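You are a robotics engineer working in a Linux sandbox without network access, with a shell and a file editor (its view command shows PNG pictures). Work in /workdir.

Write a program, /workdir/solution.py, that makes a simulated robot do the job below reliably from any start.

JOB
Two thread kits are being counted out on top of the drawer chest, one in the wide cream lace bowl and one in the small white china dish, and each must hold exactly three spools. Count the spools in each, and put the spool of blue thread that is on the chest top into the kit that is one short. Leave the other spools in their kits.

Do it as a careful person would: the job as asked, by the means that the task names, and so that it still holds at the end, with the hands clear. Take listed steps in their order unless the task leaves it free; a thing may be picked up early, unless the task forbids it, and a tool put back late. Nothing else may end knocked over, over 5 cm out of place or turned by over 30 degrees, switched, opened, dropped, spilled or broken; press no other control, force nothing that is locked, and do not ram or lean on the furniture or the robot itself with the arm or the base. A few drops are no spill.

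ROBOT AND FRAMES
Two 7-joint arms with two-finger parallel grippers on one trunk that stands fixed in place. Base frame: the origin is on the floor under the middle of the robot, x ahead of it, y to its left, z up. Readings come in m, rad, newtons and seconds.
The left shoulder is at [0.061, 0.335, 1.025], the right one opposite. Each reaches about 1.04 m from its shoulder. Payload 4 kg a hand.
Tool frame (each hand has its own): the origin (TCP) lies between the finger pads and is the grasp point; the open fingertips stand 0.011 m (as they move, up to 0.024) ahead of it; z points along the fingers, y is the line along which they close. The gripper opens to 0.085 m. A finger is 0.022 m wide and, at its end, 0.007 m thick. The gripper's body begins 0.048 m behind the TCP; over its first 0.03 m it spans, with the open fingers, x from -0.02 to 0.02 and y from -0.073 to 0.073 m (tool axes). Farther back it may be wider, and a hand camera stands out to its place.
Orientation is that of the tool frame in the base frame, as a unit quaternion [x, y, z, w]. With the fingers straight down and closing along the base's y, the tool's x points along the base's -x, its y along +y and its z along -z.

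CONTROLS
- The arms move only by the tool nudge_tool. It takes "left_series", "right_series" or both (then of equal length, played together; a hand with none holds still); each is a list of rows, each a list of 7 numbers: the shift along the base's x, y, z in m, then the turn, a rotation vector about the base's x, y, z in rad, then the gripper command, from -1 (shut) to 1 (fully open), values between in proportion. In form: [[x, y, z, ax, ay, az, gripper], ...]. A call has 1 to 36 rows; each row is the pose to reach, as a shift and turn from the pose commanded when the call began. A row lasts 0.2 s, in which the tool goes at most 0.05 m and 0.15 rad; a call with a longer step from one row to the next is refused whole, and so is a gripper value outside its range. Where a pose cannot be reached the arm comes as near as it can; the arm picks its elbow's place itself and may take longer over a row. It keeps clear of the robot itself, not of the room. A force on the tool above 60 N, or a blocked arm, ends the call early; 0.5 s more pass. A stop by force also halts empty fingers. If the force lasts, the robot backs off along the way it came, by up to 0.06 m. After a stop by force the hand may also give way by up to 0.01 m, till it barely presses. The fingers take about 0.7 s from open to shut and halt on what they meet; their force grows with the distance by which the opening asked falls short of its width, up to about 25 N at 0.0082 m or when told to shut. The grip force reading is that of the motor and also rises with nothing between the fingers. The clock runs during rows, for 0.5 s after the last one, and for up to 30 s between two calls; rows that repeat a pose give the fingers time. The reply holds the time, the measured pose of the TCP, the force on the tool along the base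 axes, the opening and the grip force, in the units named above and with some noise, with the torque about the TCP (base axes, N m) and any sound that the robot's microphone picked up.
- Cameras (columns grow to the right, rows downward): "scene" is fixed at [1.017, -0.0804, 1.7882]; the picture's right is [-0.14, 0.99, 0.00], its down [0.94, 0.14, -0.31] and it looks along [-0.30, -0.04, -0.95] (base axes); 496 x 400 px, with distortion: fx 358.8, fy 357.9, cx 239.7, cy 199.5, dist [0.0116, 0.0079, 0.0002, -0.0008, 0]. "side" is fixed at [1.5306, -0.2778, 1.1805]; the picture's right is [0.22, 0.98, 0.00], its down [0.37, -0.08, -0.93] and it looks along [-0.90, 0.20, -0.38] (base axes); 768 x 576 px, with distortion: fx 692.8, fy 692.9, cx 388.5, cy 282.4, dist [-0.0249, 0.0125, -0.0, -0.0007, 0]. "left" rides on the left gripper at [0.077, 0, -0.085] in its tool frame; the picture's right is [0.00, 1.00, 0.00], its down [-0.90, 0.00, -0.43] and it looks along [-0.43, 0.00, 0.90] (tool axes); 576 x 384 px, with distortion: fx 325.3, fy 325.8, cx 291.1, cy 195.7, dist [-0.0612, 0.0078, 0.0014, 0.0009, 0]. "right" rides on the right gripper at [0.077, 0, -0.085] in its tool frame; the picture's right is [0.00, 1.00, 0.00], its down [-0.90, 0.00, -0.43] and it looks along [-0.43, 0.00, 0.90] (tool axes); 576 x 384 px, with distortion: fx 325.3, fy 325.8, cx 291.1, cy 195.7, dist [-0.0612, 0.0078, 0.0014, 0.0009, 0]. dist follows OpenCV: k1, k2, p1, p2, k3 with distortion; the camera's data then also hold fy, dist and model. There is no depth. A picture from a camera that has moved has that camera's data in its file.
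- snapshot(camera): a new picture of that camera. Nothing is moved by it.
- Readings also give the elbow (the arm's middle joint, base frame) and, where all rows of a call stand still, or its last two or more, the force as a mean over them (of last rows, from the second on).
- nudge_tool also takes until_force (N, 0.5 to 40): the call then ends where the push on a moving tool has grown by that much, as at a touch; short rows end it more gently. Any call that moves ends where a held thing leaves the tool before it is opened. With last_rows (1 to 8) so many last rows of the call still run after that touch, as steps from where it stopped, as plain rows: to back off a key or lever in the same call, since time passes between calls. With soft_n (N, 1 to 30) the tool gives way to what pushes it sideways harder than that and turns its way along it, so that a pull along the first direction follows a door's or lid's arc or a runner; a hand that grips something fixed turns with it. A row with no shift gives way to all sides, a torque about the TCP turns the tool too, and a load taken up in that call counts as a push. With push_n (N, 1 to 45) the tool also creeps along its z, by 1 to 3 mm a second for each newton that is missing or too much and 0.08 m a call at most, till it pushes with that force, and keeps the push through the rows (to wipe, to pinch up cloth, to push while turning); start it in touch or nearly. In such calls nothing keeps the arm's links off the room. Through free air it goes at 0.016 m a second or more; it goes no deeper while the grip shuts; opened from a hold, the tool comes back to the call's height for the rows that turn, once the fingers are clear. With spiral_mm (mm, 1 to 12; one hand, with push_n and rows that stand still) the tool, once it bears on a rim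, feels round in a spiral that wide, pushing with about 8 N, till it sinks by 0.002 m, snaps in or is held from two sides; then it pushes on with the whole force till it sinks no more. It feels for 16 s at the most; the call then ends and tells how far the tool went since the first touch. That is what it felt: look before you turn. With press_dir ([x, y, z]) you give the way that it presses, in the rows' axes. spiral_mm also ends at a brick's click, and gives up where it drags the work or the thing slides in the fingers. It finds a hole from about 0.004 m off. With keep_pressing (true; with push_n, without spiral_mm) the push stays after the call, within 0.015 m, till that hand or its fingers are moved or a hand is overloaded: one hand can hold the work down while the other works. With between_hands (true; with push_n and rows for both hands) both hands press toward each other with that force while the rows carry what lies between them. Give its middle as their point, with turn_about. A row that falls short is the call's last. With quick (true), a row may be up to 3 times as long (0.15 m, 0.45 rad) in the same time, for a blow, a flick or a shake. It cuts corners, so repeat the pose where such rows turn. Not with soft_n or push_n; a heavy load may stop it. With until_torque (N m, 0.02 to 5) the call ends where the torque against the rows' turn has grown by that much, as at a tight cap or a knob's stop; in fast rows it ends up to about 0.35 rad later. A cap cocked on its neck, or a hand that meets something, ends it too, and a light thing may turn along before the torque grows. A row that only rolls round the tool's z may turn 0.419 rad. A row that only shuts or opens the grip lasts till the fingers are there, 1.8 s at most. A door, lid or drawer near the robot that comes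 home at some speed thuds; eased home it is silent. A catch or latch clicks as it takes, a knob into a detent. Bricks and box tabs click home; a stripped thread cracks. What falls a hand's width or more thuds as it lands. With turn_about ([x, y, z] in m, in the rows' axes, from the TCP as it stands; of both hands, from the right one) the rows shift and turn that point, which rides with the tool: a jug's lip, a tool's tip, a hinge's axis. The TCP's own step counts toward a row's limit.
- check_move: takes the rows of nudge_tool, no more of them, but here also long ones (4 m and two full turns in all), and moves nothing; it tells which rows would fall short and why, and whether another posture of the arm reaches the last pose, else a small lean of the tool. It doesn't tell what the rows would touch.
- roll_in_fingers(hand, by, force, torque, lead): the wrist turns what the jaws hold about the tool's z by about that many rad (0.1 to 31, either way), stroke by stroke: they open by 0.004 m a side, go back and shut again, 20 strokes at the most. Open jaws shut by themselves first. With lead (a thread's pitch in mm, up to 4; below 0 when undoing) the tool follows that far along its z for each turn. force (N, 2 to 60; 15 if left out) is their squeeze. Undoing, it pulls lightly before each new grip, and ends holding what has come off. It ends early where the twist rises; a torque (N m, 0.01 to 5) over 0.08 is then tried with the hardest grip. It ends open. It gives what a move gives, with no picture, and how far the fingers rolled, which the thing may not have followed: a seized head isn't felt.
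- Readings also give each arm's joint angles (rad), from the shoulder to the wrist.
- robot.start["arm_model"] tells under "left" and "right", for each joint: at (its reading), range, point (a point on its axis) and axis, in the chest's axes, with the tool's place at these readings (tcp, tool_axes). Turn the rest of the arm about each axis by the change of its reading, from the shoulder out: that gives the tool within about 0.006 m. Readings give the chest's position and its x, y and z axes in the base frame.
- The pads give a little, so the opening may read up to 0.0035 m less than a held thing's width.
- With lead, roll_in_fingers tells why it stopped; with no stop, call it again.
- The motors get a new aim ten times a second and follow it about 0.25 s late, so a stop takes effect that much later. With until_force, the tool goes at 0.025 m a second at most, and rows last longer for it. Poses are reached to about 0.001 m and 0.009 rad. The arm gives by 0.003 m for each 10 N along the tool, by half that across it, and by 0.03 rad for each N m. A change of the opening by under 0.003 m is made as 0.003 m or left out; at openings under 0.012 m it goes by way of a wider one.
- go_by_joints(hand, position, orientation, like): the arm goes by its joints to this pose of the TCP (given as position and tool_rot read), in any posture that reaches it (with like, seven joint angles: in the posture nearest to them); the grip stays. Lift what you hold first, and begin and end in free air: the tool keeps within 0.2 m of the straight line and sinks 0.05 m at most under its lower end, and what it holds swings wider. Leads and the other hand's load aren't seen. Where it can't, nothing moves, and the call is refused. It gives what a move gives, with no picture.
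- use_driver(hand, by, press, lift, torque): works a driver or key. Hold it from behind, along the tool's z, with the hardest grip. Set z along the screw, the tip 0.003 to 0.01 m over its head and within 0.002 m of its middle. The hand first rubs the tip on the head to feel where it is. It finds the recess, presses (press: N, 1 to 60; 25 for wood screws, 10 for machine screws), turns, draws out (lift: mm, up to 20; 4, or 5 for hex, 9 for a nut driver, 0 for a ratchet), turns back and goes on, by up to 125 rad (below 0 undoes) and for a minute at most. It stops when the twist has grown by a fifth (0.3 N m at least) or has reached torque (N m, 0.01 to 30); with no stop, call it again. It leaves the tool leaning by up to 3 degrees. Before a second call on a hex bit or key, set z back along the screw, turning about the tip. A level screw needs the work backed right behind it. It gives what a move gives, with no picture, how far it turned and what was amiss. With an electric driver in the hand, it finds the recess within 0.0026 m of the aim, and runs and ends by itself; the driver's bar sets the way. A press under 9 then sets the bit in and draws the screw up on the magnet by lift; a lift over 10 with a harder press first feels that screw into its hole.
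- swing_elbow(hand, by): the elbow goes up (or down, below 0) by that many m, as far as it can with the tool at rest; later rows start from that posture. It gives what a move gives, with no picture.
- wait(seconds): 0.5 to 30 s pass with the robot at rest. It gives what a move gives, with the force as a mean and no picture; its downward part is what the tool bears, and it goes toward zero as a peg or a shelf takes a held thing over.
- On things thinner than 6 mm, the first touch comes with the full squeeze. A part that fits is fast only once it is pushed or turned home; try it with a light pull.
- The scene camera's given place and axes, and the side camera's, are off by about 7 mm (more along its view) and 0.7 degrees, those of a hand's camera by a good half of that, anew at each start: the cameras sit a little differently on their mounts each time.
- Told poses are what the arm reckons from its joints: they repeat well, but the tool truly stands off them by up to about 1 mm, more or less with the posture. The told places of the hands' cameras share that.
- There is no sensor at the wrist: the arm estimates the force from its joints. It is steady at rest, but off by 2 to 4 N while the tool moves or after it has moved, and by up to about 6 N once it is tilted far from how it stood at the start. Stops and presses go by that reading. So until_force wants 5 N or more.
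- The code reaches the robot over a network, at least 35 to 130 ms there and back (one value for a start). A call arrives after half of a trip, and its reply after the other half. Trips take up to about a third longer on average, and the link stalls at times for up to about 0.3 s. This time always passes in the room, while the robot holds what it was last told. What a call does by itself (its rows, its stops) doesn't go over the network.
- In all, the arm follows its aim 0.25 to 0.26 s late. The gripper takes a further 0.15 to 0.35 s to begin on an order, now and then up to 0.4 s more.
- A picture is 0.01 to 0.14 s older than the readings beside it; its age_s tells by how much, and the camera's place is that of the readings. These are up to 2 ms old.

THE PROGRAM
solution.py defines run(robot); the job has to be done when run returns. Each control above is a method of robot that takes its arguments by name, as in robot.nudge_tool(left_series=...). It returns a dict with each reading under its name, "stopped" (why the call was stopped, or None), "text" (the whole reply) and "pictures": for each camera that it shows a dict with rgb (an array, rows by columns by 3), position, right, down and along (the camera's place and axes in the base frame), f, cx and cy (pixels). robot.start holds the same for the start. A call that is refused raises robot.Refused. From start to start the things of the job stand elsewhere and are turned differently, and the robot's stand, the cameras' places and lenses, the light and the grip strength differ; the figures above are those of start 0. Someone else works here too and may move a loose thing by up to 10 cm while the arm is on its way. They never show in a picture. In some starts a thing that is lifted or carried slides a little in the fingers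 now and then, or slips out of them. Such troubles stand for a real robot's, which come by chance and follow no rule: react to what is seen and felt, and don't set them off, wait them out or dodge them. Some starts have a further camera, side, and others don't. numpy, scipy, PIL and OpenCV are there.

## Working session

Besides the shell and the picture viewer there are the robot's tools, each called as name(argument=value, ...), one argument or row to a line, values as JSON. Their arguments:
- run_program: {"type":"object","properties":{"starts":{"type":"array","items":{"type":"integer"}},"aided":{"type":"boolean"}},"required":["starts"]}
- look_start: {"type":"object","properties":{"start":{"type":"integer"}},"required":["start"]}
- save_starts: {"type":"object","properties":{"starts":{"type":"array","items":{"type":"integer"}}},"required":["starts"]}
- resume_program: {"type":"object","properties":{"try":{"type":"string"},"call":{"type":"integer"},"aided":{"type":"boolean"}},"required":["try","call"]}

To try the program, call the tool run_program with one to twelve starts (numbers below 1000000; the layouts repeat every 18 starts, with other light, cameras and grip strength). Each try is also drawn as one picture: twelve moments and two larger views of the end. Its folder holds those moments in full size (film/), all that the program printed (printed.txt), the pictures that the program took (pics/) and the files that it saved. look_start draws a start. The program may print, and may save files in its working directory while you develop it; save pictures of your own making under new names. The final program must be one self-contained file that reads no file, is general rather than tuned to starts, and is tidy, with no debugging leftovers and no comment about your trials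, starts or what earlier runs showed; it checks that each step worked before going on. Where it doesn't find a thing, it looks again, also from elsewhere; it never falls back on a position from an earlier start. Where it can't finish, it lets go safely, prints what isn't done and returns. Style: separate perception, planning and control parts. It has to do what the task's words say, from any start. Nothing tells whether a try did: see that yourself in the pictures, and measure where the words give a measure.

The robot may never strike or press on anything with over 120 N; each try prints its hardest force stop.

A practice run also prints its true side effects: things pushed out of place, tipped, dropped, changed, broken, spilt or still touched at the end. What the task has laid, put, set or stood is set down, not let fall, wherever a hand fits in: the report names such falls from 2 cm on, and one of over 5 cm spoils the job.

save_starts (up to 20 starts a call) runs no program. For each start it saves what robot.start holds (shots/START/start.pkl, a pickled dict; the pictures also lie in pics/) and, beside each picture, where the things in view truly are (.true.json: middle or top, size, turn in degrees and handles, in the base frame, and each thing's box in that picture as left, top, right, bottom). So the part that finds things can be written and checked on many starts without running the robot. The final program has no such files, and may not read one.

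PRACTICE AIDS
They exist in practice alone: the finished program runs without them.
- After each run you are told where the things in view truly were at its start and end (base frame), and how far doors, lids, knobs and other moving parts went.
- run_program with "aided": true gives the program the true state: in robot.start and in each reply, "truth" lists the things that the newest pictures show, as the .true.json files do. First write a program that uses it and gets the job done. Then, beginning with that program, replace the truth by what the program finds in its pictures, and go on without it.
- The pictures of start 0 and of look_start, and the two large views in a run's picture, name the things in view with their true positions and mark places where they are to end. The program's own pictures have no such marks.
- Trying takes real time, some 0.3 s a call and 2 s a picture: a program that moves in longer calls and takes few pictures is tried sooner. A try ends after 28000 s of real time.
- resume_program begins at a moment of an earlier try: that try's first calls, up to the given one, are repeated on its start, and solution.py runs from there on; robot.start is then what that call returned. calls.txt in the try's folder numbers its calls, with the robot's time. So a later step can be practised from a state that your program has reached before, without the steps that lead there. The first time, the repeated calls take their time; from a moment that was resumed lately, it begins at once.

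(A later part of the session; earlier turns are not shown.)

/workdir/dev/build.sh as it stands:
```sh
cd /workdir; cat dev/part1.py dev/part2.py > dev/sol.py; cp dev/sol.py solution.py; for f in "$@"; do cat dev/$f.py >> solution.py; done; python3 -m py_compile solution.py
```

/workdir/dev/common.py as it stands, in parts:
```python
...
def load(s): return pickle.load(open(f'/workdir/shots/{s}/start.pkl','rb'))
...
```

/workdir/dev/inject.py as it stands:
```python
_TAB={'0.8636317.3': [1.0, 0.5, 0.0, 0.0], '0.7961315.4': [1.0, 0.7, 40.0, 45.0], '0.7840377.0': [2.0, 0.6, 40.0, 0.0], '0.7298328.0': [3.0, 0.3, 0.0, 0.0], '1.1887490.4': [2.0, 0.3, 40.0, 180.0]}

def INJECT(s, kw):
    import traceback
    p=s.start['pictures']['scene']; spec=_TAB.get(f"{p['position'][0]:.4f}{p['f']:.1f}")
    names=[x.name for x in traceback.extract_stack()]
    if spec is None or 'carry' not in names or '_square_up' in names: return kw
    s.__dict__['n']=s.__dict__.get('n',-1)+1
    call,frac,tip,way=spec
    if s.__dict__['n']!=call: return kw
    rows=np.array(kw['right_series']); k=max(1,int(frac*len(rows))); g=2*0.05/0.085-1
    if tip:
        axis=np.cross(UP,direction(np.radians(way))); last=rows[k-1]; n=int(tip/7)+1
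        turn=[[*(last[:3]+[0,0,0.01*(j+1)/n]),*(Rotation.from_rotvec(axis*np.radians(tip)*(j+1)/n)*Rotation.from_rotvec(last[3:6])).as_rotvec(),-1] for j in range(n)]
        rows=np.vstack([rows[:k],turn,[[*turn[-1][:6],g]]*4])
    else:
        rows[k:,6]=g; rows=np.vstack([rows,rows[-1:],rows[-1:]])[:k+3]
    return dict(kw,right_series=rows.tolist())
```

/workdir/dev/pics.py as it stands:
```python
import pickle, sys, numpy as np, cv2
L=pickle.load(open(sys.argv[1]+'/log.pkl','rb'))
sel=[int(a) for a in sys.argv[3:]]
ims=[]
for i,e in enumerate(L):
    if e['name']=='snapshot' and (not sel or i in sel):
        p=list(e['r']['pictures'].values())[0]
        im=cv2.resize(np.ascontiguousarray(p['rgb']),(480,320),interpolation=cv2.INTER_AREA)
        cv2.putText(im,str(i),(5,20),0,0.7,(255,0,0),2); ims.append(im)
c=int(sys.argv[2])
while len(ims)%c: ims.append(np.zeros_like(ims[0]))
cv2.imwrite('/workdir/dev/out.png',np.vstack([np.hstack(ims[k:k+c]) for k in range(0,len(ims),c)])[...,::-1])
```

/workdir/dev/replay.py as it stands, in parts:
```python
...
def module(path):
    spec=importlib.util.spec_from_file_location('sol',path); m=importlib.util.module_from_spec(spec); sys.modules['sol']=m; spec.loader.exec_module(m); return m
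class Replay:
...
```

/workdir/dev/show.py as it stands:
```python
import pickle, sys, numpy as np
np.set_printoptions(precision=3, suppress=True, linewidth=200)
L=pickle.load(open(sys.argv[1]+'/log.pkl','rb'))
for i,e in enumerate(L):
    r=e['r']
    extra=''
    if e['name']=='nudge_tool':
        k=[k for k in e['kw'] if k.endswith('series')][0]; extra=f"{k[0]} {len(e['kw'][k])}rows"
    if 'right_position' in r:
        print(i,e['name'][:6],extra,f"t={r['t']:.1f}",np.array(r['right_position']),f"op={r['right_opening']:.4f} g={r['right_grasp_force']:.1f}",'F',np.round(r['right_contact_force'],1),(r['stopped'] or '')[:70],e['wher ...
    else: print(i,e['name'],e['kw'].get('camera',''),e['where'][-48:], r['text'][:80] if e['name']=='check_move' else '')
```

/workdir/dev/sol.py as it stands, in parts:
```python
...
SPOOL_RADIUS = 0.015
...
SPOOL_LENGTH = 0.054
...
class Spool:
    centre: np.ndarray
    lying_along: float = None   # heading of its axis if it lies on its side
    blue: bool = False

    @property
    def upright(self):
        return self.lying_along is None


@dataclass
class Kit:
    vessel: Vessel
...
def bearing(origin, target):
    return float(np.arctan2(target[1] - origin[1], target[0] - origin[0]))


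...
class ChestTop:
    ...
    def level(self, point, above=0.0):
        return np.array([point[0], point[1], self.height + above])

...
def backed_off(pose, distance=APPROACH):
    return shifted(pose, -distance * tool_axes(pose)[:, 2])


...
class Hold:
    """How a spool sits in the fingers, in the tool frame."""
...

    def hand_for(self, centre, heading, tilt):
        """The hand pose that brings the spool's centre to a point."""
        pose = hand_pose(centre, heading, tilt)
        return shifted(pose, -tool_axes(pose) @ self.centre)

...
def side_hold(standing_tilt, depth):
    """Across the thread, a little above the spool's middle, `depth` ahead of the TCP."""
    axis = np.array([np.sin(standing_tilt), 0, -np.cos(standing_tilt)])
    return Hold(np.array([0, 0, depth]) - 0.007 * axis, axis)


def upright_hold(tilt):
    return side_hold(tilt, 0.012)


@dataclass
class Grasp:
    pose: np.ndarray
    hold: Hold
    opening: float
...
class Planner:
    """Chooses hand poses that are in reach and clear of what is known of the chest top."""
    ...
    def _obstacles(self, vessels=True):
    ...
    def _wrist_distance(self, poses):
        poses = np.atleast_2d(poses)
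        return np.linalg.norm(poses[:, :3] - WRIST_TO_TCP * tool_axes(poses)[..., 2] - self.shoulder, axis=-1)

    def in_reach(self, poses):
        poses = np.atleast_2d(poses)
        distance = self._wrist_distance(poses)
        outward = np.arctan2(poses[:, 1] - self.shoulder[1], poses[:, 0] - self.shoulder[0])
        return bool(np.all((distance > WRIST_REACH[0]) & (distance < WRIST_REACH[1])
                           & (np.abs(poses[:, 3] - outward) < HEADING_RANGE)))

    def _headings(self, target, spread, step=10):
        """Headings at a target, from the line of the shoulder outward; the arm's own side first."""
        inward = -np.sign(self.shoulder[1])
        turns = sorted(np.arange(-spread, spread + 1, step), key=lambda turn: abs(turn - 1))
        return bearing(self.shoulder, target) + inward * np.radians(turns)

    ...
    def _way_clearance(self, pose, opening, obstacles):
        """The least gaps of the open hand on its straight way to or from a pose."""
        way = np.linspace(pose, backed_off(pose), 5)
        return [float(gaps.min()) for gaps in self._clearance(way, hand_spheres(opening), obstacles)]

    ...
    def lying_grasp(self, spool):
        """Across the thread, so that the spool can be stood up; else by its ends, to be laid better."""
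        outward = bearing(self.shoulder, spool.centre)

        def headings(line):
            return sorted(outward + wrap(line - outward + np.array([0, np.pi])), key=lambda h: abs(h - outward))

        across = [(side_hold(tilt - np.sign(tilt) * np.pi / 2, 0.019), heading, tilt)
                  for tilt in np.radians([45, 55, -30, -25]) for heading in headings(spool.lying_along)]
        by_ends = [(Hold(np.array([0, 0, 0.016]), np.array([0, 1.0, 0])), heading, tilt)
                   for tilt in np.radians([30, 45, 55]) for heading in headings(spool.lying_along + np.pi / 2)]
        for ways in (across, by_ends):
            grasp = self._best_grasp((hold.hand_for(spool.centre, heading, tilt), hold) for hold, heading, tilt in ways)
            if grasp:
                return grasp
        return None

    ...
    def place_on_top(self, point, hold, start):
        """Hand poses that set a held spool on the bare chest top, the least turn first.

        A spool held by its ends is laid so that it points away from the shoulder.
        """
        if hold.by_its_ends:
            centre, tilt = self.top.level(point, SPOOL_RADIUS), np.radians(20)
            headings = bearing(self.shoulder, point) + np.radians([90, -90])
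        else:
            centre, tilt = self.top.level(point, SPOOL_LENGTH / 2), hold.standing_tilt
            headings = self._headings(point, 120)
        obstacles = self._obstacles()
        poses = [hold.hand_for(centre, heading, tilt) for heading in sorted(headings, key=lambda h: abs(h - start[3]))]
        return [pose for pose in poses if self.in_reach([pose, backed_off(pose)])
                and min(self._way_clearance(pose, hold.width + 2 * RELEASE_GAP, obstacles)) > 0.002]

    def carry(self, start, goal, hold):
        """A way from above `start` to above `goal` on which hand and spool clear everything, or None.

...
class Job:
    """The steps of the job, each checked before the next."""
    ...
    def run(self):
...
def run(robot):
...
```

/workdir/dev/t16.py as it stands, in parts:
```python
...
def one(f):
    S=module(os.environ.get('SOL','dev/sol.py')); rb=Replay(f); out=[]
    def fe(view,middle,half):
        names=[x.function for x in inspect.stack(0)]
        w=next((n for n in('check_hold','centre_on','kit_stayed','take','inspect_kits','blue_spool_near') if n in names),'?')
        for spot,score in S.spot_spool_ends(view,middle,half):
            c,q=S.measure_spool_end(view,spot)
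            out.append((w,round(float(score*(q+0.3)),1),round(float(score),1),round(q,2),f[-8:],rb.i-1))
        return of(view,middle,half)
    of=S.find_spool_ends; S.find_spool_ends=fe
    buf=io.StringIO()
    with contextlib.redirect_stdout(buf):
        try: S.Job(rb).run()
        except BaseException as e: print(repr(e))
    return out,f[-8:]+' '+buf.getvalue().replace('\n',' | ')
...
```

```bash
cd /workdir && python3 dev/show.py runs/014_start31 | sed -n 17,40p | cut -c1-170; python3 dev/show.py runs/014_start30 j | sed -n 20,86p | cut -c1-200 | awk '{$1=$1};1'; python3 dev/pics.py runs/014_start31 2 24 25 26 27 28 29 30 31
```

```text
16 snapshot right dule_as_main>_run_code>put_into>approach>picture 
17 nudge_ r 12rows t=42.9 [ 0.797 -0.095  0.859] op=0.0505 g=0.1 F [-1.7 -1.5  1.9]  >_run_code>put_into>approach>carry>follow>_nudge 
18 nudge_ r 1rows t=44.0 [ 0.797 -0.095  0.859] op=0.0624 g=0.0 F [-1.8 -0.9  2.1]  main>_run_code>let_go>release>set_opening>_nudge 
19 nudge_ r 5rows t=45.6 [ 0.797 -0.095  0.859] op=0.0624 g=0.0 F [-0.7 -1.9  1.1]  run_code>let_go>release>follow>_square_up>_nudge 
20 nudge_ r 9rows t=48.0 [ 0.733 -0.142  0.864] op=0.0624 g=0.0 F [-0.9 -0.5  3.4]  e_as_main>_run_code>let_go>release>follow>_nudge 
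21 nudge_ r 8rows t=50.2 [ 0.684 -0.178  0.869] op=0.0624 g=0.0 F [ 0.3 -1.1  2.9]  un_module_as_main>_run_code>let_go>follow>_nudge 
22 nudge_ r 11rows t=53.9 [ 0.842 -0.114  0.962] op=0.0624 g=0.0 F [-1.3  0.3  1.6]  de>update_kits>inspect_kits>travel>follow>_nudge 
23 snapshot right _main>_run_code>update_kits>inspect_kits>picture 
24 nudge_ r 9rows t=56.4 [ 0.709 -0.26   0.962] op=0.0624 g=0.1 F [ 0.8 -1.7  0.6]  de>update_kits>inspect_kits>travel>follow>_nudge 
25 snapshot right _main>_run_code>update_kits>inspect_kits>picture 
26 nudge_ r 8rows t=59.7 [ 0.637 -0.143  1.071] op=0.0624 g=0.0 F [ 0.1 -0.2  0.8]  ool>blue_spool_near>look_at>travel>follow>_nudge 
27 snapshot right _blue_spool>blue_spool_near>look_at>view>picture 
28 nudge_ r 8rows t=62.2 [ 0.713 -0.167  0.917] op=0.0624 g=0.1 F [-1.2  0.9  2.3]  ool>blue_spool_near>look_at>travel>follow>_nudge 
29 snapshot right _blue_spool>blue_spool_near>look_at>view>picture 
30 nudge_ r 8rows t=64.7 [ 0.671 -0.176  0.96 ] op=0.0624 g=0.0 F [-0.5  0.3  1.3]  _main>_run_code>stand_clear>let_go>follow>_nudge 
31 nudge_ r 10rows t=67.3 [ 0.535 -0.334  1.06 ] op=0.0624 g=0.1 F [ 1.9 -0.5  0.5]  ain>_run_code>stand_clear>withdraw>follow>_nudge 
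19 snapshot right dule_as_main>_run_code>put_into>approach>picture
20 nudge_ r 5rows t=46.5 [ 0.869 -0.099 0.81 ] op=0.0499 g=0.1 F [-0.1 -0.3 0.5] e_as_main>_run_code>put_into>carry>follow>_nudge [ 0.2 1.2 0.2 1. -1.4 0.7 1.7]
21 nudge_ r 1rows t=47.7 [ 0.87 -0.099 0.811] op=0.0621 g=0.0 F [-0.1 0.1 0.7] main>_run_code>let_go>release>set_opening>_nudge [ 0.2 1.2 0.2 1. -1.4 0.6 1.7]
22 nudge_ r 9rows t=50.1 [ 0.827 -0.142 0.862] op=0.0621 g=0.1 F [ 0.7 0.7 -1.8] e_as_main>_run_code>let_go>release>follow>_nudge [ 0.1 1. 0.2 1.2 -1.4 0.7 1.8]
23 nudge_ r 8rows t=52.2 [ 0.795 -0.175 0.901] op=0.0621 g=0.0 F [ 1.1 -0.5 -1.9] un_module_as_main>_run_code>let_go>follow>_nudge [ 0.1 0.9 0.2 1.4 -1.4 0.7 1.9]
24 nudge_ r 8rows t=54.5 [ 0.772 -0.116 0.962] op=0.0621 g=0.0 F [-0.9 -0.7 -1.5] de>update_kits>inspect_kits>travel>follow>_nudge [ 0.6 0.7 0.6 1.5 -1.2 0.4 1. ]
25 snapshot right _main>_run_code>update_kits>inspect_kits>picture
26 nudge_ r 9rows t=57.1 [ 0.641 -0.261 0.961] op=0.0621 g=0.0 F [-0.9 0.5 0.3] de>update_kits>inspect_kits>travel>follow>_nudge [ 0.5 0.4 0.6 2.1 -1.9 0.2 1.8]
27 snapshot right _main>_run_code>update_kits>inspect_kits>picture
28 nudge_ r 8rows t=60.8 [ 0.702 -0.144 1.07 ] op=0.0621 g=0.1 F [-0.9 -0.3 -1.2] ool>blue_spool_near>look_at>travel>follow>_nudge [ 0.9 0.5 0.9 1.6 -0.9 0.6 0.8]
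29 snapshot right _blue_spool>blue_spool_near>look_at>view>picture
30 nudge_ r 8rows t=63.4 [ 0.785 -0.117 0.916] op=0.0621 g=0.2 F [ 1.1 -0.6 -0.1] ool>blue_spool_near>look_at>travel>follow>_nudge [ 0.6 0.8 0.6 1.5 -1.3 0.4 1.1]
31 snapshot right _blue_spool>blue_spool_near>look_at>view>picture
32 nudge_ r 6rows t=65.6 [ 0.816 -0.109 0.846] op=0.0591 g=0.0 F [-1.2 0.2 -1.2] ain>_run_code>stand_up>take>travel>follow>_nudge [ 0.5 1. 0.4 1.4 -1.6 0.3 1.3]
33 snapshot right ule_as_main>_run_code>stand_up>take>view>picture
34 nudge_ r 10rows t=70.5 [ 0.869 -0.09 0.79 ] op=0.0591 g=0.1 F [-0.5 -0.1 -0.3] le_as_main>_run_code>stand_up>take>follow>_nudge [ 0.5 1.2 0.5 1.1 -1.4 0.3 1. ]
35 nudge_ r 1rows t=72.4 [ 0.869 -0.09 0.79 ] op=0.0304 g=27.2 F [-0.4 -0.2 -0.5] _main>_run_code>stand_up>take>set_opening>_nudge [ 0.5 1.2 0.5 1.1 -1.4 0.3 1. ]
36 check_move as_main>_run_code>stand_up>put_on_top>can_follow right hand would fall short: row 7, 8 (row 7: joint 4 at its end (1 is at the sh
37 check_move as_main>_run_code>stand_up>put_on_top>can_follow right hand would fall short: row 7, 8 (row 7: joint 4 at its end (1 is at the sh
38 check_move as_main>_run_code>stand_up>put_on_top>can_follow right hand would fall short: row 7, 8 (row 7: joint 4 at its end (1 is at the sh
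39 check_move as_main>_run_code>stand_up>put_on_top>can_follow right hand would fall short: row 7 (row 7: joint 4 at its end (1 is at the shoul
40 check_move as_main>_run_code>stand_up>put_on_top>can_follow right hand would fall short: row 8 (row 8: joint 4 at its end (1 is at the shoul
41 check_move as_main>_run_code>stand_up>put_on_top>can_follow right hand would fall short: row 7 (row 7: joint 4 at its end (1 is at the shoul
42 check_move as_main>_run_code>stand_up>put_on_top>can_follow right hand would fall short: row 7 (row 7: joint 4 at its end (1 is at the shoul
43 check_move as_main>_run_code>stand_up>put_on_top>can_follow right hand would fall short: row 8 (row 8: joint 4 at its end (1 is at the shoul
44 check_move e_as_main>_run_code>let_go>put_on_top>can_follow right hand would fall short: row 7, 8 (row 7: joint 4 at its end (1 is at the sh
45 check_move e_as_main>_run_code>let_go>put_on_top>can_follow right hand would fall short: row 7, 8 (row 7: joint 4 at its end (1 is at the sh
46 check_move e_as_main>_run_code>let_go>put_on_top>can_follow right hand would fall short: row 7, 8 (row 7: joint 4 at its end (1 is at the sh
47 check_move e_as_main>_run_code>let_go>put_on_top>can_follow right hand would fall short: row 7 (row 7: joint 4 at its end (1 is at the shoul
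48 check_move e_as_main>_run_code>let_go>put_on_top>can_follow right hand would fall short: row 8 (row 8: joint 4 at its end (1 is at the shoul
49 check_move e_as_main>_run_code>let_go>put_on_top>can_follow right hand would fall short: row 7 (row 7: joint 4 at its end (1 is at the shoul
50 check_move e_as_main>_run_code>let_go>put_on_top>can_follow right hand would fall short: row 7 (row 7: joint 4 at its end (1 is at the shoul
51 check_move e_as_main>_run_code>let_go>put_on_top>can_follow right hand would fall short: row 8 (row 8: joint 4 at its end (1 is at the shoul
52 nudge_ r 17rows t=76.0 [ 0.869 -0.09 0.79 ] op=0.0304 g=27.5 F [-0.4 -0.3 -0.4] stopped in row 6 (right hand): the force on the tool changed by as muc _run_code>let_go>lower_until_touch>follow>_n
53 nudge_ r 18rows t=77.6 [ 0.87 -0.09 0.79] op=0.0304 g=27.3 F [-0.1 -0.7 -0.1] stopped in row 5 (right hand): the force on the tool changed by as muc _run_code>let_go>lower_until_touch>follow>_nudg
54 nudge_ r 1rows t=78.8 [ 0.87 -0.09 0.79] op=0.0423 g=0.1 F [ 0. -0.3 -0.6] main>_run_code>let_go>release>set_opening>_nudge [ 0.5 1.2 0.5 1.1 -1.4 0.3 1. ]
55 nudge_ r 9rows t=81.2 [ 0.815 -0.106 0.847] op=0.0423 g=0.0 F [-0.3 -1. -0.4] e_as_main>_run_code>let_go>release>follow>_nudge [ 0.5 1. 0.4 1.4 -1.5 0.2 1.3]
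56 nudge_ r 8rows t=83.4 [ 0.775 -0.118 0.889] op=0.0423 g=0.1 F [ 0.1 0.2 -1.6] un_module_as_main>_run_code>let_go>follow>_nudge [ 0.5 0.8 0.4 1.6 -1.5 0.2 1.3]
57 nudge_ r 6rows t=85.2 [ 0.771 -0.116 0.961] op=0.0423 g=0.0 F [-0.9 0. -3.3] de>update_kits>inspect_kits>travel>follow>_nudge [ 0.7 0.7 0.6 1.5 -1.2 0.4 1. ]
58 snapshot right _main>_run_code>update_kits>inspect_kits>picture
59 nudge_ r 9rows t=87.7 [ 0.643 -0.262 0.962] op=0.0423 g=0.1 F [-0.2 -0.4 -0.4] de>update_kits>inspect_kits>travel>follow>_nudge [ 0.5 0.4 0.5 2. -1.9 0.2 1.8]
60 snapshot right _main>_run_code>update_kits>inspect_kits>picture
61 nudge_ r 9rows t=91.4 [ 0.715 -0.137 1.069] op=0.0423 g=0.1 F [-0.8 -0.2 -0.6] ool>blue_spool_near>look_at>travel>follow>_nudge [ 0.9 0.5 0.9 1.6 -1. 0.6 0.7]
62 snapshot right _blue_spool>blue_spool_near>look_at>view>picture
63 nudge_ r 8rows t=94.0 [ 0.783 -0.115 0.915] op=0.0423 g=0.0 F [0.2 0.1 0.4] ool>blue_spool_near>look_at>travel>follow>_nudge [ 0.6 0.8 0.6 1.5 -1.4 0.4 1.2]
64 snapshot right _blue_spool>blue_spool_near>look_at>view>picture
65 nudge_ r 6rows t=96.2 [ 0.814 -0.109 0.845] op=0.0605 g=0.1 F [ 0.2 -0.3 -1.4] ain>_run_code>stand_up>take>travel>follow>_nudge [ 0.5 1. 0.4 1.4 -1.6 0.3 1.4]
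66 snapshot right ule_as_main>_run_code>stand_up>take>view>picture
67 nudge_ r 10rows t=101.2 [ 0.867 -0.09 0.791] op=0.0605 g=0.0 F [-1.4 -0.4 -0.3] le_as_main>_run_code>stand_up>take>follow>_nudge [ 0.5 1.2 0.5 1.2 -1.4 0.3 1.1]
68 nudge_ r 1rows t=103.2 [ 0.867 -0.09 0.791] op=0.0304 g=28.1 F [-1.5 -0.4 -0.4] _main>_run_code>stand_up>take>set_opening>_nudge [ 0.5 1.2 0.5 1.2 -1.4 0.3 1.1]
69 check_move as_main>_run_code>stand_up>put_on_top>can_follow right hand would fall short: row 7 (row 7: joint 4 at its end (1 is at the shoul
70 check_move as_main>_run_code>stand_up>put_on_top>can_follow right hand would fall short: row 7 (row 7: joint 4 at its end (1 is at the shoul
71 check_move as_main>_run_code>stand_up>put_on_top>can_follow right hand would fall short: row 7, 8 (row 7: joint 4 at its end (1 is at the sh
72 check_move as_main>_run_code>stand_up>put_on_top>can_follow right hand would fall short: row 7 (row 7: joint 4 at its end (1 is at the shoul
73 check_move as_main>_run_code>stand_up>put_on_top>can_follow every row is in reach
74 nudge_ r 27rows t=110.5 [ 0.667 -0.077 0.851] op=0.0304 g=27.9 F [-1.2 -0.3 -1.5] run_code>stand_up>put_on_top>carry>follow>_nudge [ 0.8 1.6 2.3 0.6 -1.7 2. 1.6]
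75 nudge_ r 9rows t=112.9 [ 0.6 -0.071 0.848] op=0.0304 g=27.5 F [-2.1 -0.4 0.8] run_code>stand_up>put_on_top>carry>follow>_nudge [ 1.3 1.8 2.2 1.2 -1.3 1.6 2.2]
76 nudge_ r 6rows t=114.7 [ 0.6 -0.071 0.815] op=0.0304 g=28.1 F [-2.3 0.4 -0.1] stand_up>put_on_top>set_down>carry>follow>_nudge [ 1.3 1.8 2.1 1.3 -1.3 1.6 2.1]
77 nudge_ r 14rows t=116.7 [ 0.601 -0.07 0.811] op=0.0304 g=28.0 F [-2.2 0.6 0.5] stopped in row 7 (right hand): the force on the tool changed by as muc _on_top>set_down>lower_until_touch>follow>_
78 nudge_ r 11rows t=118.3 [ 0.6 -0.07 0.811] op=0.0304 g=27.3 F [-2. 0.7 0.9] stopped in row 5 (right hand): the force on the tool changed by as muc _on_top>set_down>lower_until_touch>follow>_
79 nudge_ r 1rows t=119.5 [ 0.6 -0.07 0.811] op=0.0423 g=0.1 F [-2.4 0.9 0.1] p>put_on_top>set_down>release>set_opening>_nudge [ 1.3 1.8 2.1 1.2 -1.3 1.6 2.1]
80 nudge_ r 9rows t=121.9 [ 0.568 -0.025 0.868] op=0.0423 g=0.2 F [-1.3 -0.4 -0.9] and_up>put_on_top>set_down>release>follow>_nudge [ 1.3 1.7 2.2 1.2 -1.2 1.7 2.1]
81 nudge_ r 16rows t=125.7 [ 0.467 -0.131 1.032] op=0.0423 g=0.0 F [ 0.2 0.2 -0.7] ool>blue_spool_near>look_at>travel>follow>_nudge [ 1.4 0.9 2. 2. -1.2 1.6 1.5]
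82 nudge_ r 6rows t=127.4 [ 0.443 -0.158 1.071] op=0.0423 g=0.0 F [ 0.3 -2.1 -1.6] ool>blue_spool_near>look_at>travel>follow>_nudge [ 1.6 0.9 2.4 2.3 -1.4 1.5 1.4]
83 snapshot right _blue_spool>blue_spool_near>look_at>view>picture
84 nudge_ r 10rows t=131.6 [ 0.556 -0.132 0.853] op=0.0605 g=0.0 F [ 0.8 -0.6 -0.8] ain>_run_code>put_into>take>travel>follow>_nudge [ 0.9 1.2 1.4 2.3 -2.1 1.7 2.2]
85 snapshot right ule_as_main>_run_code>put_into>take>view>picture
```

View /workdir/dev/out.png

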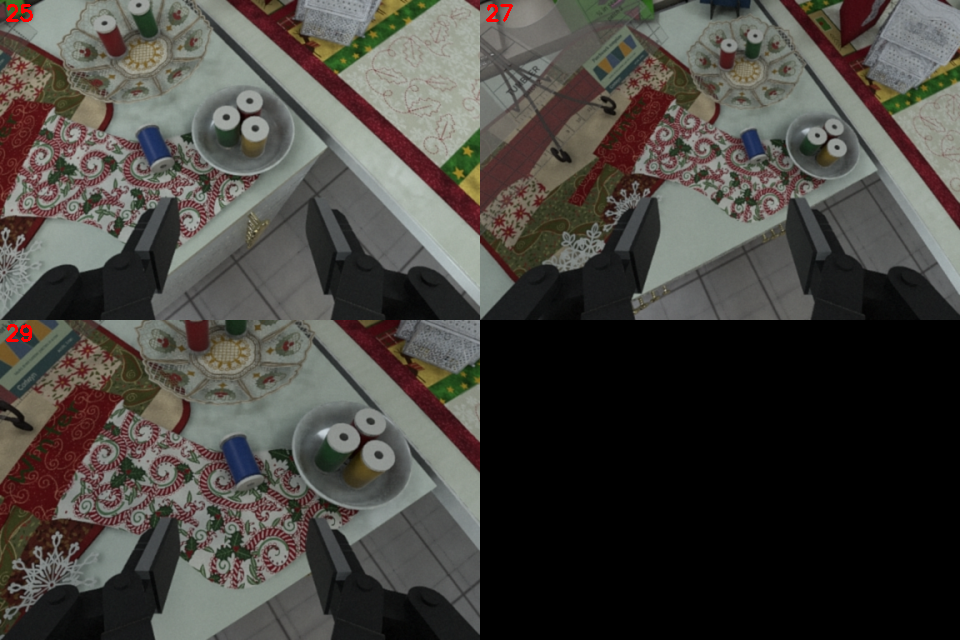

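```bash
cd /workdir && cat > dev/t18.py <<'EOF'
import sys; sys.path.insert(0,'dev')
from replay import *
f='runs/014_start31'
S=module('dev/sol.py'); rb=Replay(f); job=S.Job(rb)
ob=S.Planner._best_grasp
def bg(self,c):
    c=list(c); obstacles=self._obstacles()
    if len(c)<12:
        print('top',self.top.height)
        for pose,hold in c:
            print(pose[:3],np.degrees(pose[3:]).round(),self._wrist_distance([pose,S.backed_off(pose)]),self.in_reach([pose,S.backed_off(pose)]),[np.round(self._way_clearance(pose,hold.width+o,obstacles),4) for o in(0.03,0.014)])
    return ob(self,c)
S.Planner._best_grasp=bg
try: job.run()
except Exception as e: print(repr(e))
EOF
python3 dev/t18.py; python3 - <<'EOF'
import pickle
L=pickle.load(open('/workdir/runs/014_start30/log.pkl','rb'))
print(L[36]['r']['text']); print(L[43]['r']['text'])
st=pickle.load(open('/workdir/runs/014_start30/start.pkl','rb')); print(st['arm_model']['right']['range'])
EOF
```

```text
Counted 2 in the lace bowl, 3 in the china dish.
The spool slipped out of the fingers; looking again.
top 0.7604998599033829
[ 0.8002 -0.1508  0.7889] [34. 45.] [0.5657 0.5176] True [array([-0.0064,  0.0075]), array([-0.0036,  0.0052])]
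[ 0.8341 -0.128   0.7889] [-146.   45.] [1.0143 1.0697] False [array([0.0013, 0.0075]), array([0.0019, 0.0052])]
[ 0.7985 -0.152   0.7864] [34. 55.] [0.5366 0.4775] True [array([-0.0118,  0.0062]), array([-0.0055,  0.0044])]
[ 0.8359 -0.1268  0.7864] [-146.   55.] [1.0516 1.1135] False [array([-0.0062,  0.0062]), array([-0.0045,  0.0044])]
[ 0.8308 -0.1302  0.792 ] [ 34. -30.] [0.9492 0.9926] False [array([0.0112, 0.0095]), array([0.0112, 0.0068])]
[ 0.8035 -0.1486  0.792 ] [-146.  -30.] [0.6275 0.5997] False [array([0.0008, 0.0095]), array([0.0014, 0.0068])]
[ 0.8296 -0.131   0.7927] [ 34. -25.] [0.9254 0.9642] False [array([0.014 , 0.0102]), array([0.014 , 0.0073])]
[ 0.8047 -0.1478  0.7927] [-146.  -25.] [0.6515 0.6307] False [array([0.0027, 0.0102]), array([0.0031, 0.0073])]
top 0.7604998599033829
[ 0.8127 -0.1328  0.7894] [-56.  30.] [0.7472 0.7491] False [array([0.0048, 0.0137]), array([0.0091, 0.0088])]
[ 0.8216 -0.146   0.7894] [124.  30.] [0.8547 0.8807] False [array([0.    , 0.0137]), array([0.0019, 0.0088])]
[ 0.8108 -0.13    0.7868] [-56.  45.] [0.7406 0.7409] False [array([0.007 , 0.0109]), array([0.0091, 0.0069])]
[ 0.8235 -0.1488  0.7868] [124.  45.] [0.8899 0.9232] False [array([-0.0053,  0.0109]), array([-0.0053,  0.0069])]
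[ 0.8098 -0.1285  0.7847] [-56.  55.] [0.7422 0.7429] False [array([0.0068, 0.009 ]), array([0.01  , 0.0057])]
[ 0.8245 -0.1503  0.7847] [124.  55.] [0.9127 0.9504] False [array([-0.0184,  0.009 ]), array([-0.0184,  0.0057])]
GiveUp('there is no safe way to grasp the blue spool')
right hand would fall short: row 7, 8 (row 7: joint 4 at its end (1 is at the shoulder); short by 0.03 m and 0.279 rad; another posture of the arm reaches the last pose)
right hand would fall short: row 8 (row 8: joint 4 at its end (1 is at the shoulder); short by 0.01 m and 0.122 rad; another posture of the arm reaches the last pose)
[[-3.05433, 3.05433], [-2.19911, 2.19911], [-3.05433, 3.05433], [0.03491, 2.53073], [-3.05433, 3.05433], [-2.04204, 2.04204], [-3.05433, 3.05433]]
```

```bash
cd /workdir && python3 - <<'EOF'
def rep(s,a,b,n=1):
    assert s.count(a)==n,(s.count(a),a)
    return s.replace(a,b)
p=open('dev/part2.py').read()
p=rep(p,'''def upright_hold(tilt):
    return side_hold(tilt, 0.012)
''','''def upright_hold(tilt):
    return side_hold(tilt, 0.012)


def lying_hold(tilt):
    """As deep as the fingertips can go without touching what the spool lies on."""
    return side_hold(tilt - np.copysign(np.pi / 2, tilt), 0.013 + 0.0075 * abs(tilt))
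''')
p=rep(p,'''        """Across the thread, so that the spool can be stood up; else by its ends, to be laid better."""
''','''        """Best at a tilt from which the spool can be stood up; else any, to lay it better for that."""
''')
p=rep(p,'''        across = [(side_hold(tilt - np.sign(tilt) * np.pi / 2, 0.019), heading, tilt)
                  for tilt in np.radians([45, 55, -30, -25]) for heading in headings(spool.lying_along)]
        by_ends = [(Hold(np.array([0, 0, 0.016]), np.array([0, 1.0, 0])), heading, tilt)
                   for tilt in np.radians([30, 45, 55]) for heading in headings(spool.lying_along + np.pi / 2)]
        for ways in (across, by_ends):
''','''        def across(*degrees):
            return [(lying_hold(tilt), heading, tilt)
                    for tilt in np.radians(degrees) for heading in headings(spool.lying_along)]

        by_ends = [(Hold(np.array([0, 0, 0.016]), np.array([0, 1.0, 0])), heading, tilt)
                   for tilt in np.radians([30, 45, 55, 15]) for heading in headings(spool.lying_along + np.pi / 2)]
        for ways in (across(45, 55, -30, -25), across(30, 15, 0, -15) + by_ends):
''')
p=rep(p,'''        """Hand poses that set a held spool on the bare chest top, the least turn first.

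        A spool held by its ends is laid so that it points away from the shoulder.
        """
        if hold.by_its_ends:
            centre, tilt = self.top.level(point, SPOOL_RADIUS), np.radians(20)
            headings = bearing(self.shoulder, point) + np.radians([90, -90])
        else:
            centre, tilt = self.top.level(point, SPOOL_LENGTH / 2), hold.standing_tilt
            headings = self._headings(point, 120)
        obstacles = self._obstacles()
        poses = [hold.hand_for(centre, heading, tilt) for heading in sorted(headings, key=lambda h: abs(h - start[3]))]
''','''        """Hand poses that set a held spool on the bare chest top, the least turn first.

        Those that stand it up come before those that lay it pointing away from the shoulder.
        """
        def at(height, headings, tilt):
            return [hold.hand_for(self.top.level(point, height), heading, tilt)
                    for heading in sorted(headings, key=lambda heading: abs(heading - start[3]))]

        outward = bearing(self.shoulder, point)
        if hold.by_its_ends:
            poses = at(SPOOL_RADIUS, outward + np.radians([90, -90]), np.radians(20))
        else:
            poses = at(SPOOL_LENGTH / 2, self._headings(point, 120), hold.standing_tilt)
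            if abs(start[4] - hold.standing_tilt) > np.pi / 4:
                poses += at(SPOOL_RADIUS, [outward], hold.lying_tilt)
        obstacles = self._obstacles()
''')
p=rep(p,'''    def hand_for(self, centre, heading, tilt):
''','''    @property
    def lying_tilt(self):
        """The hand's tilt at which the spool is level."""
        return float(np.arctan(self.axis[2] / self.axis[0]))

    def hand_for(self, centre, heading, tilt):
''')
open('dev/part2.py','w').write(p)
EOF
sh dev/build.sh harness inject; python3 dev/t18.py | tail -32 | cut -c1-150; python3 - <<'EOF'
import sys; sys.path.insert(0,'/workdir/dev')
from replay import *
S=module('/workdir/dev/sol.py')
for t in (55,45,30,15,0,-15,-30):
    h=S.lying_hold(np.radians(t)); print(t,np.degrees([h.standing_tilt,h.lying_tilt]).round(1),h.centre)
EOF
```

```text
Counted 2 in the lace bowl, 3 in the china dish.
The spool slipped out of the fingers; looking again.
top 0.7604998599033829
[ 0.8003 -0.1508  0.7889] [34. 45.] [0.5657 0.5177] True [array([-0.0065,  0.0074]), array([-0.0037,  0.0051])]
[ 0.834  -0.128   0.7889] [-146.   45.] [1.0143 1.0696] False [array([0.0013, 0.0074]), array([0.0019, 0.0051])]
[ 0.7976 -0.1526  0.7871] [34. 55.] [0.5356 0.4767] True [array([-0.0111,  0.0069]), array([-0.0053,  0.0051])]
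[ 0.8367 -0.1262  0.7871] [-146.   55.] [1.0525 1.1144] False [array([-0.0068,  0.0069]), array([-0.0053,  0.0051])]
[ 0.83   -0.1308  0.7902] [ 34. -30.] [0.9482 0.9914] False [array([0.0112, 0.0077]), array([0.0112, 0.005 ])]
[ 0.8043 -0.1481  0.7902] [-146.  -30.] [0.6283 0.6003] False [array([-0.001 ,  0.0077]), array([0.0001, 0.005 ])]
[ 0.8287 -0.1316  0.7902] [ 34. -25.] [0.9242 0.9628] False [array([0.014 , 0.0078]), array([0.014 , 0.0049])]
[ 0.8057 -0.1472  0.7902] [-146.  -25.] [0.6523 0.6312] False [array([0.0003, 0.0078]), array([0.0013, 0.0049])]
IndexError('list index out of range')
55 [-35.  55.] [0.004  0.     0.0259]
45 [-45.  45.] [0.0049 0.     0.0238]
30 [-60.  30.] [0.0061 0.     0.0204]
15 [-75.  15.] [0.0068 0.     0.0168]
0 [-90.   0.] [0.007 0.    0.013]
-15 [ 75. -15.] [-0.0068  0.      0.0168]
-30 [ 60. -30.] [-0.0061  0.      0.0204]
```

```bash
cd /workdir && python3 dev/mkinject.py 30:3:0.3:0:0 31:2:0.3:40:180 32:2:0.4:40:270 33:2:0.2:40:200 34:1:0.8:40:135 && sh dev/build.sh harness inject
```

```text
(no output)
```

run_program(
  starts=[30,31,32,33,34],
  aided=true,
)

```text
start 30: the program ran to its end; ended at 135 s after 70 calls; force stops 0; side effects: none; picture: runs/015_start30/film.png
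truly, at the start (base frame, m): thread spool middle [0.611, -0.082, 0.787], turned -32.0 degrees; lace bowl middle [0.899, -0.078, 0.778], turned -33.0 degrees; large lace snowflake middle [0.48, 0.043, 0.763], turned -33.0 degrees; tumbler ruler middle [0.695, 0.201, 0.859], turned -17.0 degrees; small lace snowflake middle [0.58, 0.008, 0.763], turned -40.0 degrees; wrought easel middle [0.702, 0.214, 0.887], turned -17.0 degrees; quilted placemat middle [0.674, 0.147, 0.761], its own corners [[0.422, 0.104, 0.762], [0.79, -0.063, 0.762], [0.931, 0.199, 0.762], [0.554, 0.357, 0.762]], 100% lying open; christmas stocking middle [0.715, -0.078, 0.762], its own corners [[0.561, 0.093, 0.763], [0.74, -0.272, 0.762], [0.803, 0.091, 0.763], [0.649, 0.118, 0.764]], 100% lying open; thread spool middle [0.761, -0.258, 0.796], turned -44.0 degrees; top chest drawer middle [0.663, -0.001, 0.684], slid to 0.0 (shut 0.0, open 0.344); thread spool middle [0.77, -0.226, 0.796], turned -46.0 degrees
truly, at the end (base frame, m): thread spool middle [0.878, -0.095, 0.789], turned 174.0 degrees; lace bowl middle [0.899, -0.078, 0.778], turned -33.0 degrees; thread spool middle [0.761, -0.258, 0.796], turned -44.0 degrees; thread spool middle [0.77, -0.226, 0.796], turned -46.0 degrees; thread spool middle [0.793, -0.248, 0.795], turned -45.0 degrees; bead dish middle [0.774, -0.244, 0.779], turned -45.0 degrees; wrought easel middle [0.702, 0.214, 0.887], turned -17.0 degrees; christmas stocking middle [0.715, -0.078, 0.762], its own corners [[0.561, 0.093, 0.763], [0.74, -0.272, 0.762], [0.803, 0.091, 0.763], [0.649, 0.118, 0.764]], 100% lying open; tumbler ruler middle [0.695, 0.201, 0.859], turned -17.0 degrees
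truly, parts that move: top chest drawer slides from 0 (shut) to 344 (open) mm: 0 at the start, 0 to 0 on the way, 0 at the end; second chest drawer slides from 0 (shut) to 344 (open) mm: 0 at the start, 0 to 0 on the way, 0 at the end; third chest drawer slides from 0 (shut) to 344 (open) mm: 0 at the start, 0 to 0 on the way, 0 at the end
Counted 2 in the lace bowl, 3 in the china dish.
The spool slipped out of the fingers; looking again.
Done: the blue spool stands in the lace bowl, and each kit holds 3 spools.

start 31: the program ran to its end; ended at 181 s after 99 calls; force stops 0; side effects: spool blue on the floor; picture: runs/015_start31/film.png
truly, at the start (base frame, m): thread spool middle [0.622, -0.082, 0.787], turned 137.0 degrees; lace bowl middle [0.97, -0.078, 0.778], turned -33.0 degrees; large lace snowflake middle [0.551, 0.043, 0.763], turned -33.0 degrees; tumbler ruler middle [0.765, 0.201, 0.859], turned -17.0 degrees; wrought easel middle [0.773, 0.214, 0.887], turned -17.0 degrees; small lace snowflake middle [0.651, 0.008, 0.763], turned -40.0 degrees
truly, at the end (base frame, m): thread spool middle [0.644, -0.238, 0.015], turned 117.0 degrees; lace bowl middle [0.97, -0.078, 0.778], turned -33.0 degrees; thread spool middle [0.831, -0.257, 0.796], turned -44.0 degrees; thread spool middle [0.841, -0.226, 0.796], turned -46.0 degrees; bead dish middle [0.845, -0.244, 0.779], turned -45.0 degrees; thread spool middle [0.864, -0.248, 0.795], turned -45.0 degrees
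truly, parts that move: top chest drawer slides from 0 (shut) to 344 (open) mm: 0 at the start, 0 to 0 on the way, 0 at the end; second chest drawer slides from 0 (shut) to 344 (open) mm: 0 at the start, 0 to 0 on the way, 0 at the end; third chest drawer slides from 0 (shut) to 344 (open) mm: 0 at the start, 0 to 0 on the way, 0 at the end
Counted 2 in the lace bowl, 3 in the china dish.
The spool slipped out of the fingers; looking again.
The spool slipped out of the fingers; looking again.
The spool slipped out of the fingers; looking again.
Not done: the blue spool is nowhere to be seen on the chest top.

start 32: the program ran to its end; ended at 107 s after 54 calls; force stops 0; side effects: none; picture: runs/015_start32/film.png
truly, at the start (base frame, m): thread spool middle [0.6, -0.12, 0.787], turned 45.0 degrees; lace bowl middle [0.934, -0.113, 0.778], turned -33.0 degrees; large lace snowflake middle [0.515, 0.008, 0.763], turned -33.0 degrees; tumbler ruler middle [0.73, 0.166, 0.859], turned -17.0 degrees; wrought easel middle [0.737, 0.178, 0.887], turned -17.0 degrees; small lace snowflake middle [0.615, -0.027, 0.763], turned -40.0 degrees; thread spool middle [0.796, -0.293, 0.796], turned -44.0 degrees; thread spool middle [0.806, -0.261, 0.796], turned -46.0 degrees; quilted placemat middle [0.709, 0.112, 0.761], its own corners [[0.458, 0.069, 0.762], [0.825, -0.099, 0.762], [0.966, 0.164, 0.762], [0.59, 0.322, 0.762]], 100% lying open; bead dish middle [0.81, -0.279, 0.779], turned -45.0 degrees; thread spool middle [0.828, -0.284, 0.795], turned -45.0 degrees
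truly, at the end (base frame, m): thread spool middle [0.912, -0.135, 0.789], turned 90.0 degrees; lace bowl middle [0.934, -0.113, 0.778], turned -33.0 degrees; thread spool middle [0.796, -0.293, 0.796], turned -44.0 degrees; thread spool middle [0.806, -0.261, 0.796], turned -46.0 degrees; thread spool middle [0.828, -0.284, 0.795], turned -45.0 degrees; bead dish middle [0.81, -0.279, 0.779], turned -45.0 degrees; christmas stocking middle [0.75, -0.113, 0.762], its own corners [[0.596, 0.058, 0.763], [0.776, -0.307, 0.762], [0.838, 0.055, 0.763], [0.685, 0.083, 0.764]], 100% lying open; small lace snowflake middle [0.615, -0.027, 0.763], turned -40.0 degrees
truly, parts that move: top chest drawer slides from 0 (shut) to 344 (open) mm: 0 at the start, 0 to 0 on the way, 0 at the end; second chest drawer slides from 0 (shut) to 344 (open) mm: 0 at the start, 0 to 0 on the way, 0 at the end; third chest drawer slides from 0 (shut) to 344 (open) mm: 0 at the start, 0 to 0 on the way, 0 at the end
Counted 2 in the lace bowl, 3 in the china dish.
The spool slipped out of the fingers; looking again.
Done: the blue spool stands in the lace bowl, and each kit holds 3 spools.

start 33: the program ran to its end; ended at 132 s after 67 calls; force stops 0; side effects: none; picture: runs/015_start33/film.png
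truly, at the start (base frame, m): thread spool middle [0.534, -0.066, 0.787], turned 82.0 degrees; lace bowl middle [0.899, -0.078, 0.778], turned -33.0 degrees; large lace snowflake middle [0.48, 0.043, 0.763], turned -33.0 degrees; tumbler ruler middle [0.695, 0.201, 0.859], turned -17.0 degrees; wrought easel middle [0.702, 0.214, 0.887], turned -17.0 degrees; small lace snowflake middle [0.58, 0.008, 0.763], turned -40.0 degrees; quilted placemat middle [0.674, 0.147, 0.761], its own corners [[0.422, 0.104, 0.762], [0.79, -0.063, 0.762], [0.931, 0.199, 0.762], [0.554, 0.357, 0.762]], 100% lying open
truly, at the end (base frame, m): thread spool middle [0.885, -0.097, 0.789], turned 110.0 degrees; lace bowl middle [0.899, -0.078, 0.778], turned -33.0 degrees; thread spool middle [0.761, -0.258, 0.796], turned -44.0 degrees; thread spool middle [0.771, -0.226, 0.796], turned -46.0 degrees; thread spool middle [0.793, -0.248, 0.795], turned -45.0 degrees; bead dish middle [0.774, -0.244, 0.779], turned -45.0 degrees; wrought easel middle [0.702, 0.214, 0.887], turned -17.0 degrees; christmas stocking middle [0.715, -0.078, 0.762], its own corners [[0.561, 0.093, 0.763], [0.74, -0.272, 0.762], [0.803, 0.091, 0.763], [0.649, 0.118, 0.764]], 100% lying open; tumbler ruler middle [0.695, 0.201, 0.859], turned -17.0 degrees
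truly, parts that move: top chest drawer slides from 0 (shut) to 344 (open) mm: 0 at the start, 0 to 0 on the way, 0 at the end; second chest drawer slides from 0 (shut) to 344 (open) mm: 0 at the start, 0 to 0 on the way, 0 at the end; third chest drawer slides from 0 (shut) to 344 (open) mm: 0 at the start, 0 to 0 on the way, 0 at the end
Counted 2 in the lace bowl, 3 in the china dish.
The spool slipped out of the fingers; looking again.
Done: the blue spool stands in the lace bowl, and each kit holds 3 spools.

start 34: the program ran to its end; ended at 100 s after 53 calls; force stops 0; side effects: none; picture: runs/015_start34/film.png
truly, at the start (base frame, m): thread spool middle [0.484, -0.104, 0.787], turned 27.0 degrees; lace bowl middle [0.864, -0.113, 0.778], turned -33.0 degrees; tumbler ruler middle [0.659, 0.166, 0.859], turned -17.0 degrees; wrought easel middle [0.667, 0.178, 0.887], turned -17.0 degrees; large lace snowflake middle [0.445, 0.008, 0.763], turned -33.0 degrees; small lace snowflake middle [0.545, -0.027, 0.763], turned -40.0 degrees; quilted placemat middle [0.638, 0.112, 0.761], its own corners [[0.387, 0.069, 0.762], [0.755, -0.099, 0.762], [0.895, 0.164, 0.762], [0.519, 0.322, 0.762]], 100% lying open; thread spool middle [0.725, -0.293, 0.796], turned -44.0 degrees; thread spool middle [0.735, -0.261, 0.796], turned -46.0 degrees; thread spool middle [0.758, -0.284, 0.795], turned -45.0 degrees; bead dish middle [0.739, -0.279, 0.779], turned -45.0 degrees; christmas stocking middle [0.68, -0.114, 0.762], its own corners [[0.526, 0.058, 0.763], [0.705, -0.307, 0.762], [0.767, 0.055, 0.763], [0.614, 0.082, 0.764]], 100% lying open
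truly, at the end (base frame, m): thread spool middle [0.85, -0.133, 0.789], turned -7.0 degrees; lace bowl middle [0.864, -0.113, 0.778], turned -33.0 degrees; thread spool middle [0.725, -0.293, 0.796], turned -44.0 degrees; thread spool middle [0.735, -0.261, 0.796], turned -46.0 degrees; thread spool middle [0.758, -0.284, 0.795], turned -45.0 degrees; bead dish middle [0.739, -0.279, 0.779], turned -45.0 degrees; christmas stocking middle [0.68, -0.114, 0.762], its own corners [[0.526, 0.058, 0.763], [0.705, -0.307, 0.762], [0.767, 0.055, 0.763], [0.614, 0.081, 0.764]], 100% lying open; wrought easel middle [0.667, 0.178, 0.887], turned -17.0 degrees; small lace snowflake middle [0.545, -0.027, 0.763], turned -40.0 degrees; tumbler ruler middle [0.659, 0.166, 0.859], turned -17.0 degrees
truly, parts that move: top chest drawer slides from 0 (shut) to 344 (open) mm: 0 at the start, 0 to 0 on the way, 0 at the end; second chest drawer slides from 0 (shut) to 344 (open) mm: 0 at the start, 0 to 0 on the way, 0 at the end; third chest drawer slides from 0 (shut) to 344 (open) mm: 0 at the start, 0 to 0 on the way, 0 at the end
Counted 2 in the lace bowl, 3 in the china dish.
The spool slipped out of the fingers; looking again.
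Done: the blue spool stands in the lace bowl, and each kit holds 3 spools.
```

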